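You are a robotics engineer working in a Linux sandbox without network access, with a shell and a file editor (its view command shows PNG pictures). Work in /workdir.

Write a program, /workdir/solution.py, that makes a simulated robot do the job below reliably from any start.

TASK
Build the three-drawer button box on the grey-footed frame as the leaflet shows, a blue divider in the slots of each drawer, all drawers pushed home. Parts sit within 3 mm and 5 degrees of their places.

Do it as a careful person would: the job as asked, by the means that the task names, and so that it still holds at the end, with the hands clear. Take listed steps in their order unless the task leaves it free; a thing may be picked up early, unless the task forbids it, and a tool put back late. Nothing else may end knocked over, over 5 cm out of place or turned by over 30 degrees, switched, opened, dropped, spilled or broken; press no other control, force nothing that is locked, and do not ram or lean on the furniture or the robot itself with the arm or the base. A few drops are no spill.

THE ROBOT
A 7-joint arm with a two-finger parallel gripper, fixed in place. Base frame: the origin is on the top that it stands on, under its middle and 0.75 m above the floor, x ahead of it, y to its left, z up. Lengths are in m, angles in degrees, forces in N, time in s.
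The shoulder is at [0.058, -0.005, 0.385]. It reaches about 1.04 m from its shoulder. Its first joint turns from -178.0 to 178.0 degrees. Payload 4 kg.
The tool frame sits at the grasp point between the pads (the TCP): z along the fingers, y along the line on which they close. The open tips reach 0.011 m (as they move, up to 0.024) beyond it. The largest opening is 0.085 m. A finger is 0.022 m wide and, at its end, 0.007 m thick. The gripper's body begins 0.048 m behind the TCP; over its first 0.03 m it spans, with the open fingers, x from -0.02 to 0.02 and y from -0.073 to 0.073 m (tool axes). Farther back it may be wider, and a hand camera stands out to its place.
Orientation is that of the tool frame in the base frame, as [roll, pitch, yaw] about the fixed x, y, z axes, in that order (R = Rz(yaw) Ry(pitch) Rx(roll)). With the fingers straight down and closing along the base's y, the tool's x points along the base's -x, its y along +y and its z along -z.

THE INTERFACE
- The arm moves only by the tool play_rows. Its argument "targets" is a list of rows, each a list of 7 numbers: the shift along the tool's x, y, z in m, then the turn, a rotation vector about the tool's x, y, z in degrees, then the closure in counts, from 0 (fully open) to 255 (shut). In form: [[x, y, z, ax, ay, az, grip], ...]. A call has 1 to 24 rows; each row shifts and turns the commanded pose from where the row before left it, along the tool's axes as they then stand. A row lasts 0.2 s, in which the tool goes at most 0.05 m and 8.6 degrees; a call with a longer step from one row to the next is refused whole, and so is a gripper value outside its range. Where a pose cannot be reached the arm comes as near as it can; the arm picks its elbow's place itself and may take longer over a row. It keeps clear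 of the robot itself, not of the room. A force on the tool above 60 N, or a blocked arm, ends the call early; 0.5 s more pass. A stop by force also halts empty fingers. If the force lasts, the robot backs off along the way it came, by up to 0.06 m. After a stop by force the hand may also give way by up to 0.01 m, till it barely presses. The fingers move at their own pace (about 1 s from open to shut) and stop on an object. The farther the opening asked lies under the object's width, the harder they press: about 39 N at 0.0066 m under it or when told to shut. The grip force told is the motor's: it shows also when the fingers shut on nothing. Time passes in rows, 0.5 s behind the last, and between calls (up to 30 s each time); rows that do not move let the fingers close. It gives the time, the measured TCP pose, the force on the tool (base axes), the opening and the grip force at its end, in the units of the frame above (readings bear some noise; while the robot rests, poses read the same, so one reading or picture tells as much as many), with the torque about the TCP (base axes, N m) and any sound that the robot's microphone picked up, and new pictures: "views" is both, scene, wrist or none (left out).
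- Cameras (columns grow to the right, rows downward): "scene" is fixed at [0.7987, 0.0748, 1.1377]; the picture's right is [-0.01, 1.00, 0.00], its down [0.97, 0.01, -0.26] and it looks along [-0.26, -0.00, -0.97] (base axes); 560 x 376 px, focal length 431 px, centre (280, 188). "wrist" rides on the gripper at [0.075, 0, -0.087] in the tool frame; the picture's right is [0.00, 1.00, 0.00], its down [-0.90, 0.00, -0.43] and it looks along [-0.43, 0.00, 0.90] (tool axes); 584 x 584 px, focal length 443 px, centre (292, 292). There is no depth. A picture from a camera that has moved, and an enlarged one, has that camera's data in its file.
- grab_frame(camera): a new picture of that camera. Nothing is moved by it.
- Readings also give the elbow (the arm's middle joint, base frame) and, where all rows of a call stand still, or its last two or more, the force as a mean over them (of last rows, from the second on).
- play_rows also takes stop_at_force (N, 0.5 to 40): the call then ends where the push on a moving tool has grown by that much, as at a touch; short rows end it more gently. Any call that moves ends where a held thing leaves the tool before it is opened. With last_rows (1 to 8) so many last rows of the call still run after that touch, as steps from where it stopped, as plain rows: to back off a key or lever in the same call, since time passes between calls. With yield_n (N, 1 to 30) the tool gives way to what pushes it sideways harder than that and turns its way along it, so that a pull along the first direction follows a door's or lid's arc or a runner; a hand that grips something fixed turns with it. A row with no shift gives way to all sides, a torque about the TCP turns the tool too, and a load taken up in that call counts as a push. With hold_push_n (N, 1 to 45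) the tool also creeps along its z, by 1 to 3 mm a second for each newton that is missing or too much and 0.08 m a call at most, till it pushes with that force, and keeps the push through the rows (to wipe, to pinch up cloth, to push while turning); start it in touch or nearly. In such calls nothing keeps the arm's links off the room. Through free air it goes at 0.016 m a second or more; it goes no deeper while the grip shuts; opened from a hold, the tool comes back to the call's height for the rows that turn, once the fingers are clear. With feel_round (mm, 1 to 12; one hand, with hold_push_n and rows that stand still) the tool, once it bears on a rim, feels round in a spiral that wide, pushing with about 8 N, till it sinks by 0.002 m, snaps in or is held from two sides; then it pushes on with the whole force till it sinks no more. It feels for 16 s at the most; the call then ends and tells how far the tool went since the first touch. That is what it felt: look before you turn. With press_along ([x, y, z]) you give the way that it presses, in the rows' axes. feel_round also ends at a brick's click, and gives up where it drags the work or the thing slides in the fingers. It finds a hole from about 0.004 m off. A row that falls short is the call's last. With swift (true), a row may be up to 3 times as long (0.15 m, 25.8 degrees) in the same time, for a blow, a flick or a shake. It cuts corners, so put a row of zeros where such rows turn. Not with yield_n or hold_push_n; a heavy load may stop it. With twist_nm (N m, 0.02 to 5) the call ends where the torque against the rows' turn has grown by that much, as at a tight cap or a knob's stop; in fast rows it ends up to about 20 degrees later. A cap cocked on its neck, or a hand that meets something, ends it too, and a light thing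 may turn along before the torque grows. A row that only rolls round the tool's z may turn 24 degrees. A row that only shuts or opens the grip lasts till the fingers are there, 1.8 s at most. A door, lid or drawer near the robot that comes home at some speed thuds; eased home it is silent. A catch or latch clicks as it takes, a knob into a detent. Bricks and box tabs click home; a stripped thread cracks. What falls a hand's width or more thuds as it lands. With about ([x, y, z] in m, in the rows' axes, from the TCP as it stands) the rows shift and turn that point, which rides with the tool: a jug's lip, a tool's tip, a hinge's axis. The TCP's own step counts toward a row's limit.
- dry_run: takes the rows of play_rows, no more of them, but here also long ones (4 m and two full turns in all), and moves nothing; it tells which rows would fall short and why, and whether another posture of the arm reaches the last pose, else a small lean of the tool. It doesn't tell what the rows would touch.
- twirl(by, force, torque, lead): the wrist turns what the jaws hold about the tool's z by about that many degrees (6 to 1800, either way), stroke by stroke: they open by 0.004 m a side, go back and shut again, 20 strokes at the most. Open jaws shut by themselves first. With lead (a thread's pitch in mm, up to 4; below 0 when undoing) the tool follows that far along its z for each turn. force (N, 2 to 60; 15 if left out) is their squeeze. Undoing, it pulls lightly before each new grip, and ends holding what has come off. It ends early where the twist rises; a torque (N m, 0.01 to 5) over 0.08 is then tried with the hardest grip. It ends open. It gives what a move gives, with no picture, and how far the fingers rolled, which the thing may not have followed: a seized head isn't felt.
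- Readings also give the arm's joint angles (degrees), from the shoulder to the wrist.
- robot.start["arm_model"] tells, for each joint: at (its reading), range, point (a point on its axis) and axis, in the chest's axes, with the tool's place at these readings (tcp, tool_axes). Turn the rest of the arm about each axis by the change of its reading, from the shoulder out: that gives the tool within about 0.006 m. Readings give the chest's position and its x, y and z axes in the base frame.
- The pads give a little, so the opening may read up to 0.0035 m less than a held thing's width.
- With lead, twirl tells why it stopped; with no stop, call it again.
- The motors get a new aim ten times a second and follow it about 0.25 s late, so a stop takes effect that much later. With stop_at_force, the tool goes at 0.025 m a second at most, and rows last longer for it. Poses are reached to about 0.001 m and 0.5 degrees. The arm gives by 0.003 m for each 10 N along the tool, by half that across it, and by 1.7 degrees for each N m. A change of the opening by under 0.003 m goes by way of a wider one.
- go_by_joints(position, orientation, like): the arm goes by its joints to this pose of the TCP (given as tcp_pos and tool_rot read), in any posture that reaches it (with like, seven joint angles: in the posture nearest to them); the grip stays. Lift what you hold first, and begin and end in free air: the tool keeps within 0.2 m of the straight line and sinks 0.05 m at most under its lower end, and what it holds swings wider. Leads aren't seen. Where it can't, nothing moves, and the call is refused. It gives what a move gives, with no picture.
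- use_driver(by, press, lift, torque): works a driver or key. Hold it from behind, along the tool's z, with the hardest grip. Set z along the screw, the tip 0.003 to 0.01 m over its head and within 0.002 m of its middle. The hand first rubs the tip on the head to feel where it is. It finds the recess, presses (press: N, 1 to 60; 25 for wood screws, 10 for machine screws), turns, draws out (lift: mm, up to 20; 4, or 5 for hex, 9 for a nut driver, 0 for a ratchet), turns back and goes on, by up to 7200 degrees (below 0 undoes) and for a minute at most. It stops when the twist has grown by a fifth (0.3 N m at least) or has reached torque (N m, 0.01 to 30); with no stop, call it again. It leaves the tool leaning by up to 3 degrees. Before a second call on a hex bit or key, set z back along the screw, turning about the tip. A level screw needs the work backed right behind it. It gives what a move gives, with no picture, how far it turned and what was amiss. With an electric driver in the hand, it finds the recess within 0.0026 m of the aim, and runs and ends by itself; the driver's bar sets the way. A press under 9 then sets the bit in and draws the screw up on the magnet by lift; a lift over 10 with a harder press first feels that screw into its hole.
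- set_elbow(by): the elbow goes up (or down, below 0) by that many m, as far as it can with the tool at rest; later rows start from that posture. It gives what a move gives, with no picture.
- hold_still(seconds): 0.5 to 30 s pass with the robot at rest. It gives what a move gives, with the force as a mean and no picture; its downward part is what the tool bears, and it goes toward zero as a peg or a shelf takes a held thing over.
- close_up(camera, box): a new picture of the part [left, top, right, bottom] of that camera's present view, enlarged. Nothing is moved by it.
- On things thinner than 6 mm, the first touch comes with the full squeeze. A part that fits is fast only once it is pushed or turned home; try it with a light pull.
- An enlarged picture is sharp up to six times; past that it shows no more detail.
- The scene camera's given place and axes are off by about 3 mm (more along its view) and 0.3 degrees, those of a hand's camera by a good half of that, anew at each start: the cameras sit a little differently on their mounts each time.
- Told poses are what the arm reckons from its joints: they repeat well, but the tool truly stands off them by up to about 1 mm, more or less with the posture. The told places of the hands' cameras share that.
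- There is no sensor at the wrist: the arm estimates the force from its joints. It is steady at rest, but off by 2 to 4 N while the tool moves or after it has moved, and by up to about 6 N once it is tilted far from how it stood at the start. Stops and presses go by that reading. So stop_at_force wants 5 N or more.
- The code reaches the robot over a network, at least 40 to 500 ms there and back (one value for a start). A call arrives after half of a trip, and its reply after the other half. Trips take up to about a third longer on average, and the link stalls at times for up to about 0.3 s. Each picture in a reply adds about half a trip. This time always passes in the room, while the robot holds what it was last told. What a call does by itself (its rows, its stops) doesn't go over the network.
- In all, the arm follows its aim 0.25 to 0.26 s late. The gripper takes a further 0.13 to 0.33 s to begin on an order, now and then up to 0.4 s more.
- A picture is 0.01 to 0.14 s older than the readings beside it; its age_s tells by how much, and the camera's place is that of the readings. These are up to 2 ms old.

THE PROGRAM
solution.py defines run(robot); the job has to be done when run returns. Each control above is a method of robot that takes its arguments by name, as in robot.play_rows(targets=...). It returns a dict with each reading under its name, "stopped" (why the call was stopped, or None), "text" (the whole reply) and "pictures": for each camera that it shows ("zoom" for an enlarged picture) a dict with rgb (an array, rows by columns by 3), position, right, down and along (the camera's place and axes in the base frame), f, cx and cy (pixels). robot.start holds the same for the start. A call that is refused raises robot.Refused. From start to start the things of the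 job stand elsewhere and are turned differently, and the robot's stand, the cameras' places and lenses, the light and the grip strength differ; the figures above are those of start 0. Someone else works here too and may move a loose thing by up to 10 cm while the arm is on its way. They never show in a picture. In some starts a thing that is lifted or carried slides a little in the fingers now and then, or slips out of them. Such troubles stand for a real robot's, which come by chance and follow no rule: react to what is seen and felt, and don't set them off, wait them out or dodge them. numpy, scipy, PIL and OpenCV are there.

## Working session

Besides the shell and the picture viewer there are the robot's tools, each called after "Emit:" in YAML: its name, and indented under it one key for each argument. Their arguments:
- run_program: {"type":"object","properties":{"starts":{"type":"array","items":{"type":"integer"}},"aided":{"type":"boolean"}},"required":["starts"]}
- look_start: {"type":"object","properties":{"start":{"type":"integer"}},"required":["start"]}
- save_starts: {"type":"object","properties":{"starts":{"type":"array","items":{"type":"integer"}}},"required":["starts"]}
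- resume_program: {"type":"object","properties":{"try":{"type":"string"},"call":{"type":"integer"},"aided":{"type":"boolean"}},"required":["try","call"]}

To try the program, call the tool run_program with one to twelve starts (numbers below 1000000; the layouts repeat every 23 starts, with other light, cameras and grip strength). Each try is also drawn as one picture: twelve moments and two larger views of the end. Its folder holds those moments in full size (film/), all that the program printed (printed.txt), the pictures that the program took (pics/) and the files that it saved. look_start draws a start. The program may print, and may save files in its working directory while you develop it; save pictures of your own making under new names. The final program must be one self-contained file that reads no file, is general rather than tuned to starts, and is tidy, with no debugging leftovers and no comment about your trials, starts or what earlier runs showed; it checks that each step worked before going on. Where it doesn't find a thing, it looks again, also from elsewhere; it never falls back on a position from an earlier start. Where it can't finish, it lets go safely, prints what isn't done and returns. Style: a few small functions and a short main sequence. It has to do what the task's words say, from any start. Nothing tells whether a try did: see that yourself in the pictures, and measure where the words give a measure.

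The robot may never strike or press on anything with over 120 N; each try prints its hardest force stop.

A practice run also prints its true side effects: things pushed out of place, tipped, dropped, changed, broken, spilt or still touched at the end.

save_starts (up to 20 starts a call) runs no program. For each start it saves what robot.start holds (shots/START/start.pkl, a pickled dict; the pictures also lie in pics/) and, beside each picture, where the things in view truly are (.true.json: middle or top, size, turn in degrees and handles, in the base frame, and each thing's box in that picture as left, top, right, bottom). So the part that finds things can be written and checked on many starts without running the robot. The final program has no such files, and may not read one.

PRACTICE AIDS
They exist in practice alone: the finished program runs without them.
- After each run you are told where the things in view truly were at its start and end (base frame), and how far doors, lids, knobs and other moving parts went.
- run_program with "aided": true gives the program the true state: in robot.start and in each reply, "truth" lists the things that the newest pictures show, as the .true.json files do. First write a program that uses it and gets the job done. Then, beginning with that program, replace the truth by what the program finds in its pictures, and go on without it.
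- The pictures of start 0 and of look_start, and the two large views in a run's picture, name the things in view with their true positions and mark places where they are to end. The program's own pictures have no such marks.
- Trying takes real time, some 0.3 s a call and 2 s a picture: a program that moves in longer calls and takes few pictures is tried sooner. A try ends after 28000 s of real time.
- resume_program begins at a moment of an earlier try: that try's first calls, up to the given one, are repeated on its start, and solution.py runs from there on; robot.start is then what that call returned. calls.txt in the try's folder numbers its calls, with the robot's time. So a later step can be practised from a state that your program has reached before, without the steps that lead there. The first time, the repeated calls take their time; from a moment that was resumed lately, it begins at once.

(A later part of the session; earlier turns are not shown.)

Emit:
run_program:
  starts: [2,4,12,19]

```text
start 2: the program ran to its end; ended at 495 s after 234 calls; force stops 0; side effects: none; picture: runs/017_start2/film.png
truly, at the start (base frame, m): grey-footed drawer frame middle [0.519, -0.045, 0.033], turned -134.0 degrees; white drawer frame middle [0.302, 0.006, 0.029], turned -41.0 degrees; white drawer frame middle [0.378, -0.176, 0.029], turned -67.0 degrees; white top tray middle [0.216, -0.307, 0.013], turned -157.0 degrees; frosted drawer middle [0.467, 0.221, 0.022], turned 143.0 degrees; blue divider middle [0.571, 0.285, 0.025], turned 45.0 degrees; frosted drawer middle [0.636, 0.06, 0.022], turned 49.0 degrees; blue divider middle [0.599, 0.313, 0.025], turned 45.0 degrees; frosted drawer middle [0.751, 0.202, 0.022], turned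 61.0 degrees; blue divider middle [0.627, 0.342, 0.025], turned 45.0 degrees; leaflet middle [0.27, 0.344, 0.133], turned 60.0 degrees
truly, at the end (base frame, m): grey-footed drawer frame middle [0.521, -0.046, 0.033], turned -134.0 degrees; white drawer frame middle [0.52, -0.045, 0.137], turned -134.0 degrees; white drawer frame middle [0.52, -0.045, 0.087], turned -134.0 degrees; white top tray middle [0.52, -0.045, 0.171], turned 46.0 degrees; frosted drawer middle [0.512, -0.038, 0.084], turned -134.0 degrees; blue divider middle [0.52, -0.043, 0.134], turned -134.0 degrees; frosted drawer middle [0.513, -0.037, 0.134], turned -134.0 degrees; blue divider middle [0.519, -0.045, 0.084], turned -134.0 degrees
   ease 47 left [ 0.6 -0.8 -1.7] [-0.2 -0.   0. ] F [-2.6, -0.4, 2.5]
[ 444.4 c209]    v65 in_hand divider share 0.94 n 107 d [ 0. -0.  0.] [0.08, 0.0, -0.0]  [178.5 544.5   nan]
[ 444.4 c209]    insert error divider 0.9 [-0.4 -0.   0.7] [0.1 0.3 0. ]
[ 444.4 c209] let_go joints [ -4.5  39.5   1.7 102.3  -2.9  38.9 -35.7] ideal [ -4.8  39.6   0.  102.1   0.   38.9 -39.1]
[ 449.8 c212]    v66 sight divider share 0.96 n 119 d [-1.  -0.8 -2.5] [-0.01, -0.05, 0.02] [520.2 -41.6 112.7] yaw -133.60 tilt -0.30,-0.19
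[ 449.8 c212]    v66 refresh drawer share 0.80 n 229 d [-0.2 -0.7  0.3] [-0.13, 0.07, 0.12] [519.5 -42.5 111.8] yaw -133.51 tilt -0.13,-0.43
[ 449.8 c212]    check error divider 1.3 [-1.2 -0.2 -0. ] [ 0.2  0.2 -0.1]
[ 449.8 c212] fetch tray [ 216.  -308.4] at [ 0.  58.5 32. ] lean 0 roll 0 joints [-15.8  24.1   1.3 107.3  -1.5  49.4 -25.9]
[ 458.1 c215]    v67 sight tray share 0.93 n 310 d [-1.6 -1.3 -1.8] [-0.07, 0.15, -0.23] [ 216.9 -306.6   -0.4] yaw -156.72 tilt -0.09,0.08
[ 462.9 c217]    ease 36 left [ 0.2  0.2 -0.3] [-0.   0.  -0.3] F [-1.3, -1.1, 1.1]
[ 465.3 c219]    v68 fetch tray share 0.96 n 123 d [0.  0.1 0. ] [0.1, 0.0, -0.35] [ 216.8 -306.8   -0.5] yaw -156.65 tilt -0.09,0.20
[ 465.3 c219]    v68 fetch tray share 0.97 n 123 d [ 0.2 -0.   0.1] [-0.08, -0.05, 0.08] [ 216.7 -306.8   -0.5] yaw -156.72 tilt -0.14,0.13
[ 467.0 c220] insert tray pull 0 misses 0 w 2.8 joints [-52.3  49.2  16.3 116.  -38.9  19.9 -56.7]
[ 477.3 c223]    v69 in_hand tray share 0.85 n 118 d [0.  0.1 0. ] [0.27, 0.0, 0.03]  
[ 477.3 c223]    v69 sight frame share 0.93 n 117 d [ 0.1 -0.7  0. ] [0.01, -0.1, 0.1] [519.5 -45.1 107.5] yaw -133.70 tilt 0.22,-0.11
[ 480.8 c225]    v70 in_hand tray share 0.89 n 118 d [0. 0. 0.] [0.07, -0.0, 0.02]  
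[ 480.8 c225]    v70 refresh frame share 0.66 n 70 d [-0.3  0.1  0. ] [-0.01, 0.03, 0.01] [519.8 -45.  107.5] yaw -133.69 tilt 0.19,-0.12
[ 487.0 c229]    ease 14 left [-0.5 -0.2 -0.9] [ 0.2 -0.1  0.1] F [-1.0, -2.3, 1.9]
[ 487.8 c230]    v71 in_hand tray share 0.83 n 118 d [0. 0. 0.] [0.0, -0.0, 0.04]  
[ 487.8 c230]    insert error tray 1.0 [ 0.7 -0.3  0.1] [-0.2 -0.1  0.1]
[ 487.8 c230] let_go joints [-14.7  33.4 -20.4 109.2  17.9  40.3  29.9] ideal [  0.4  31.6   0.  109.3   0.   38.8  45.8]
[ 492.9 c233]    v72 sight tray share 0.87 n 324 d [-0.5  0.5  0.1] [0.07, 0.06, -0.09] [519.8 -44.8 157.7] yaw 46.30 tilt -0.21,-0.06
[ 492.9 c233]    check error tray 0.5 [0.2 0.1 0.2] [-0.2 -0.  -0. ]
[ 494.7 c234] END real 477 done 9

start 4: the program ran to its end; ended at 506 s after 245 calls; force stops 0; side effects: none; picture: runs/017_start4/film.png
truly, at the start (base frame, m): grey-footed drawer frame middle [0.392, 0.12, 0.033], turned -108.0 degrees; white drawer frame middle [0.268, -0.062, 0.029], turned 17.0 degrees; white drawer frame middle [0.437, -0.124, 0.029], turned 44.0 degrees; white top tray middle [0.146, -0.268, 0.013], turned -76.0 degrees; frosted drawer middle [0.493, 0.265, 0.022], turned 50.0 degrees; blue divider middle [0.606, 0.32, 0.025], turned 45.0 degrees; frosted drawer middle [0.653, 0.133, 0.022], turned 52.0 degrees; blue divider middle [0.634, 0.349, 0.025], turned 45.0 degrees; frosted drawer middle [0.789, 0.265, 0.022], turned 100.0 degrees; blue divider middle [0.663, 0.377, 0.025], turned 45.0 degrees
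truly, at the end (base frame, m): grey-footed drawer frame middle [0.392, 0.119, 0.033], turned -108.0 degrees; white drawer frame middle [0.391, 0.119, 0.137], turned -108.0 degrees; white drawer frame middle [0.39, 0.12, 0.087], turned -108.0 degrees; white top tray middle [0.391, 0.119, 0.171], turned -108.0 degrees; frosted drawer middle [0.38, 0.122, 0.084], turned -108.0 degrees; blue divider middle [0.39, 0.121, 0.034], turned -108.0 degrees; frosted drawer middle [0.381, 0.124, 0.034], turned -108.0 degrees; blue divider middle [0.389, 0.12, 0.084], turned -108.0 degrees; frosted drawer middle [0.381, 0.121, 0.134], turned -108.0 degrees; blue divider middle [0.39, 0.119, 0.134], turned -108.0 degrees; leaflet middle [0.293, 0.393, 0.133], turned 48.0 degrees
  v64 refresh drawer share 0.96 n 206 d [-0.4  0.   0.1] [-0.03, -0.02, -0.03] [388.9 118.9 111.6] yaw -108.13 tilt -0.04,-0.14
[ 460.8 c220]    ease 47 left [-0.3  0.3 -2.1] [-0.3  0.  -0.1] F [-0.7, -1.2, 6.1]
[ 461.6 c221]    v65 in_hand divider share 0.82 n 114 d [ 0. -0.  0.] [-0.07, 0.0, 0.09]  [204.5 573.5 214. ]
[ 461.6 c221]    insert error divider 1.6 [ 0.  -1.1  1.1] [ 0.  -0.2 -0.2]
[ 461.6 c221] let_go joints [ 20.6  31.2   2.2 123.9  -4.2  25.2 -33.2] ideal [ 19.9  31.4   0.  123.1   0.   25.6 -38.2]
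[ 467.0 c224]    v66 sight divider share 0.99 n 118 d [-0.6  1.1 -2.1] [0.0, -0.03, -0.03] [388.8 118.4 113.6] yaw 71.62 tilt 0.30,0.18
[ 467.0 c224]    v66 refresh drawer share 0.89 n 197 d [ 0.4  0.1 -0.2] [-0.17, -0.14, -0.1] [388.8 118.5 111.4] yaw -108.22 tilt 0.11,-0.31
[ 467.0 c224]    check error divider 0.6 [-0.2  0.  -0. ] [-0.1 -0.4 -0.2]
[ 467.0 c224] fetch tray [ 142.1 -266.3] at [-58.   0.  32.] lean 0 roll 0 joints [ 32.5  25.8   3.5 105.2  -3.   49.5 -45.6]
[ 474.9 c227]    v67 sight tray share 0.98 n 341 d [-2.5 -3.2 -0.4] [0.05, -0.01, 0.22] [ 145.8 -268.    -0.4] yaw 103.86 tilt 0.01,0.05
[ 479.6 c229]    ease 35 left [ 0.  -0.3  0.1] [-0.3  0.   0.2] F [1.2, -0.1, 1.4]
[ 481.7 c231]    v68 fetch tray share 0.99 n 122 d [-0. -0. -0.] [0.33, -0.0, -0.03] [ 145.2 -267.6    0.2] yaw 104.13 tilt 0.53,0.05
[ 481.7 c231]    v68 fetch tray share 0.98 n 122 d [-0.1 -0.   0.3] [-0.1, -0.27, 0.07] [ 145.  -267.7   -0.1] yaw 104.06 tilt 0.43,0.33
[ 483.2 c232] insert tray pull 0 misses 0 w 4.0 joints [-73.1  46.6   0.  127.1   0.4   6.6  86.9]
[ 489.9 c234]    v69 in_hand tray share 0.94 n 121 d [-0.  0. -0.] [0.2, 0.0, -0.02]  
[ 489.9 c234]    v69 sight frame share 0.75 n 195 d [-1.1  0.3  0.3] [-0.14, 0.12, -0.09] [390.4 119.1 107.2] yaw -108.09 tilt 0.09,-0.11
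[ 493.1 c236]    v70 in_hand tray share 0.97 n 121 d [-0. -0. -0.] [-0.17, 0.0, -0.0]  
[ 498.8 c240]    ease 13 left [-0.  -0.2 -1.4] [-0.2 -0.1  0.3] F [1.0, -1.1, 1.4]
[ 499.5 c241]    v71 in_hand tray share 1.00 n 121 d [-0.  0. -0.] [-0.05, 0.0, 0.01]  
[ 499.5 c241]    insert error tray 1.1 [0.2 0.2 0.6] [-0.1 -0.1  0.3]
[ 499.5 c241] let_go joints [  7.7  23.   -5.1 127.4   4.7  29.6 -34.2] ideal [ 12.7  23.1   0.  127.    0.   29.8 -30.5]
[ 504.2 c244]    v72 sight tray share 0.86 n 315 d [-0.1 -0.  -0.4] [0.07, -0.07, 0.02] [390.4 119.3 157.5] yaw 72.19 tilt 0.08,0.10
[ 504.2 c244]    check error tray 0.8 [0.1 0.1 0.2] [-0.  -0.2  0.3]
[ 505.9 c245] END real 505 done 9

start 12: the program ran to its end; ended at 588 s after 294 calls; force stops 0; side effects: none; picture: runs/017_start12/film.png
truly, at the start (base frame, m): grey-footed drawer frame middle [0.4, 0.295, 0.033], turned 99.0 degrees; white drawer frame middle [0.2, 0.078, 0.029], turned 102.0 degrees; white drawer frame middle [0.393, 0.099, 0.029], turned 178.0 degrees; white top tray middle [0.428, -0.111, 0.013], turned -63.0 degrees; frosted drawer middle [0.256, 0.485, 0.022], turned 90.0 degrees; blue divider middle [0.252, 0.605, 0.025], turned 90.0 degrees; frosted drawer middle [0.425, 0.482, 0.022], turned 177.0 degrees; blue divider middle [0.252, 0.645, 0.025], turned 90.0 degrees; frosted drawer middle [0.416, 0.7, 0.022], turned 154.0 degrees; blue divider middle [0.252, 0.685, 0.025], turned 90.0 degrees
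truly, at the end (base frame, m): grey-footed drawer frame middle [0.399, 0.295, 0.033], turned 99.0 degrees; white drawer frame middle [0.401, 0.296, 0.137], turned 100.0 degrees; white drawer frame middle [0.401, 0.295, 0.087], turned 99.0 degrees; white top tray middle [0.401, 0.295, 0.171], turned 100.0 degrees; frosted drawer middle [0.411, 0.297, 0.084], turned 99.0 degrees; frosted drawer middle [0.411, 0.296, 0.034], turned 99.0 degrees; frosted drawer middle [0.411, 0.297, 0.134], turned 99.0 degrees; blue divider middle [0.403, 0.296, 0.134], turned -81.0 degrees
.0 c268]    ease 47 left [-0.8 -0.8 -2.1] [-0.1 -0.6 -0.2] F [-2.4, 0.0, 5.9]
[ 542.8 c269]    v80 in_hand divider share 0.85 n 129 d [-0. -0. -0.] [-0.34, 0.0, 0.02]  [193.5 538.5 210. ]
[ 542.8 c269]    insert error divider 1.6 [0.2 0.5 0.9] [ 0.6 -0.3 -0.2]
[ 542.8 c269] let_go joints [ 63.5  42.6  35.5 104.3 -34.3  45.2  -0.6] ideal [ 40.8  39.2   0.  102.4   0.   39.2 -31.7]
[ 548.3 c272]    v81 sight divider share 0.95 n 122 d [-0.7 -1.1 -1.5] [-0.07, 0.07, -0.07] [401.5 296.8 113.9] yaw -80.90 tilt 0.26,0.18
[ 548.3 c272]    v81 refresh drawer share 0.81 n 242 d [ 0.5  0.8 -0.2] [0.06, -0.13, 0.13] [401.2 296.7 111.3] yaw 99.47 tilt 0.08,0.40
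[ 548.3 c272]    check error divider 0.8 [-0.   0.2  0. ] [ 0.6 -0.3 -0.4]
[ 548.3 c272] fetch tray [ 428.2 -112.3] at [  0.  -58.5  32. ] lean 0 roll 0 joints [ 57.9  29.1  42.6 106.7 -24.3  55.2   5. ]
[ 554.5 c275]    v82 sight tray share 0.96 n 300 d [-1.4  0.7  1. ] [0.1, -0.04, 0.03] [ 428.2 -110.7   -0.3] yaw -62.86 tilt 0.11,-0.08
[ 559.2 c277]    ease 36 left [ 1.  -0.5  1.1] [ 0.   0.  -0.3] F [0.6, 0.1, 1.5]
[ 561.4 c279]    v83 fetch tray share 0.88 n 146 d [-0.  0. -0.] [1.08, -0.0, -0.08] [ 428.7 -111.1    0.9] yaw -63.12 tilt 0.01,0.98
[ 561.4 c279]    v83 fetch tray share 0.96 n 144 d [-0.5 -0.   0.3] [-0.19, -0.11, 0.05] [ 428.4 -110.7    0.4] yaw -63.18 tilt -0.10,0.78
[ 562.9 c280] insert tray pull 0 misses 0 w 3.0 joints [ -1.2  50.6  30.8 127.1 -74.6  24.   32. ]
[ 571.6 c283]    v84 in_hand tray share 0.99 n 142 d [ 0. -0.  0.] [-0.11, -0.0, 0.01]  
[ 571.6 c283]    v84 sight frame share 0.84 n 147 d [-0.1  1.2 -0.8] [-0.01, 0.07, -0.2] [400.6 295.3 107.5] yaw 99.45 tilt -0.15,0.02
[ 574.9 c285]    v85 in_hand tray share 1.00 n 142 d [ 0. -0.  0.] [-0.07, 0.0, -0.02]  
[ 574.9 c285]    v85 refresh frame share 0.67 n 63 d [-0.   0.1 -0. ] [-0.01, -0.01, -0.02] [400.5 295.3 107.4] yaw 99.43 tilt -0.14,0.01
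[ 580.7 c289]    ease 14 left [-0.2 -0.4 -1.2] [ 0.1 -0.   0.4] F [1.2, 0.2, 4.2]
[ 581.5 c290]    v86 in_hand tray share 0.92 n 142 d [0.  0.2 0. ] [0.14, 0.0, 0.05]  
[ 581.5 c290]    insert error tray 0.8 [-0.  -0.4  0.3] [ 0.  -0.   0.2]
[ 581.5 c290] let_go joints [ 46.8  39.6  14.8  93.7 -12.2  47.6  72.6] ideal [38.  39.7  0.  92.2  0.  47.3 61.7]
[ 586.2 c293]    v87 sight tray share 0.91 n 318 d [-0.1  0.2  0.1] [0.08, -0.12, 0.12] [400.8 295.3 157.9] yaw 99.80 tilt 0.01,0.12
[ 586.2 c293]    check error tray 1.0 [-0.2 -0.2  0.4] [ 0.1 -0.2  0.3]
[ 587.9 c294] END real 625 done 9

start 19: the program ran to its end; ended at 840 s after 384 calls; force stops 0; side effects: none; picture: runs/017_start19/film.png
truly, at the start (base frame, m): grey-footed drawer frame middle [0.328, 0.04, 0.033], turned -108.0 degrees; white drawer frame middle [0.537, -0.04, 0.029], turned 167.0 degrees; white drawer frame middle [0.387, -0.184, 0.029], turned -141.0 degrees; white top tray middle [0.143, -0.244, 0.013], turned 152.0 degrees; frosted drawer middle [0.564, 0.224, 0.022], turned 46.0 degrees; blue divider middle [0.606, 0.32, 0.025], turned 45.0 degrees; frosted drawer middle [0.691, 0.068, 0.022], turned 118.0 degrees; blue divider middle [0.634, 0.349, 0.025], turned 45.0 degrees; frosted drawer middle [0.811, 0.244, 0.022], turned 125.0 degrees; blue divider middle [0.663, 0.377, 0.025], turned 45.0 degrees; leaflet middle [0.281, 0.377, 0.133], turned 48.0 degrees
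truly, at the end (base frame, m): grey-footed drawer frame middle [0.332, 0.039, 0.033], turned -108.0 degrees; white drawer frame middle [0.33, 0.04, 0.087], turned -108.0 degrees; white drawer frame middle [0.33, 0.04, 0.137], turned -108.0 degrees; white top tray middle [0.143, -0.244, 0.013], turned 152.0 degrees; frosted drawer middle [0.32, 0.043, 0.084], turned -109.0 degrees; frosted drawer middle [0.321, 0.043, 0.134], turned -108.0 degrees; blue divider middle [0.666, 0.374, 0.025], turned 45.0 degrees; leaflet middle [0.281, 0.377, 0.133], turned 48.0 degrees
.2 c361] insert divider pull 0 misses 7 w 2.7 joints [ 10.5  20.8  11.1 119.  -10.8  56.  -11.6]
[ 793.6 c363]    v101 in_hand divider share 0.95 n 204 d [-8.  -0.2 -1.3] [-0.25, 7.56, 0.27] SLID [159.5 511.5 241. ]
[ 793.6 c363]    v101 sight drawer share 0.57 n 281 d [1.9 4.4 3.8] [0.28, 0.31, 0.54] [333.2  37.6 115.3] yaw -108.47 tilt -0.32,0.58
Step 8: the drawer is not where it was
[ 795.2 c364] survey {7: 1}
[ 798.8 c367]    v103 identify 7 share 0.90 n 600 [331.3  39.9   7.4] yaw -108.41 tilt -0.02,-0.12
[ 798.8 c367] insert divider pull 0 misses 7 w 2.7 joints [ 14.6   5.6  11.5 109.8  -5.   76.1 -20.7]
[ 807.2 c369]    v104 in_hand divider share 0.91 n 198 d [-0. -0.  0.] [-0.0, 0.0, 0.04]  [159.5   nan 241. ]
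[ 807.2 c369]    v104 sight drawer share 0.70 n 214 d [5.5 4.7 4.5] [0.22, 0.21, -0.27] [334.2  37.4 114.8] yaw -108.38 tilt 0.08,-0.89
[ 810.8 c371]    v105 in_hand divider share 0.91 n 197 d [-0.  0.  0.] [0.0, 0.0, -0.0]  [159.5   nan 241. ]
[ 810.8 c371]    v105 refresh drawer share 0.73 n 240 d [ 0.2 -0.4 -0.4] [0.19, 0.01, -0.08] [333.8  37.4 114.4] yaw -108.46 tilt 0.07,-0.70
[ 818.8 c375]    STOP stopped in row 15: the force on the tool changed by as much  [-2.9, 1.0, -1.3] [0.3326, 0.0369, 0.1829] [9.6, 28.7, 10.2, 122.3, -12.8, 45.9, -8.0]
[ 818.8 c375]    ease 47 left [  3.6  -1.  -28.5] [0.5 0.9 0.2] F [-2.9, 1.0, -1.3]
[ 819.7 c376]    v106 in_hand divider share 0.86 n 165 d [ 9.4  0.1 -0.1] [0.13, -5.9, -0.04] SLID [175.5 509.5 249. ]
[ 819.7 c376]    insert error divider 32.3 [ 1.3  1.2 25.5] [-6.8 -0.3  0.3]
Step 8: the divider did not go home
[ 821.9 c377] insert divider pull 0 misses 8 w 2.7 joints [ 10.6  22.4  11.3 119.4 -10.4  54.5 -10.6]
[ 825.3 c379]    v107 in_hand divider share 0.91 n 196 d [-9.7 -0.1  0.6] [-0.14, 7.44, 0.05] SLID [160.5 509.5 249. ]
[ 825.3 c379]    v107 sight drawer share 0.61 n 288 d [ 0.1 -1.1  1. ] [0.63, 0.26, -0.11] [332.7  37.7 115.4] yaw -108.57 tilt -0.19,-0.07
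Step 8: the drawer is not where it was
Not done: divider, tray
[ 825.3 c379] set_down [667.4 372.7   5.1] yaw 45.15 tilt -0.04,0.08
[ 836.8 c382]    STOP stopped in row 11: the force on the tool changed by as much  [-1.0, -0.6, 0.7] [0.6659, 0.3757, 0.0563] [34.8, 77.3, -13.4, 37.4, 31.5, 66.4, 84.8]
[ 836.8 c382]    ease 46 left [  0.2  -1.9 -14.9] [ 0.3 -0.3  0.2] F [-1.0, -0.6, 0.7]
[ 836.8 c382] let_go joints [ 34.8  77.3 -13.4  37.4  31.5  66.4  84.8] ideal [38.7 77.5  0.  35.3  0.  64.9 96.7]
[ 839.6 c384] END real 921 done 7
```

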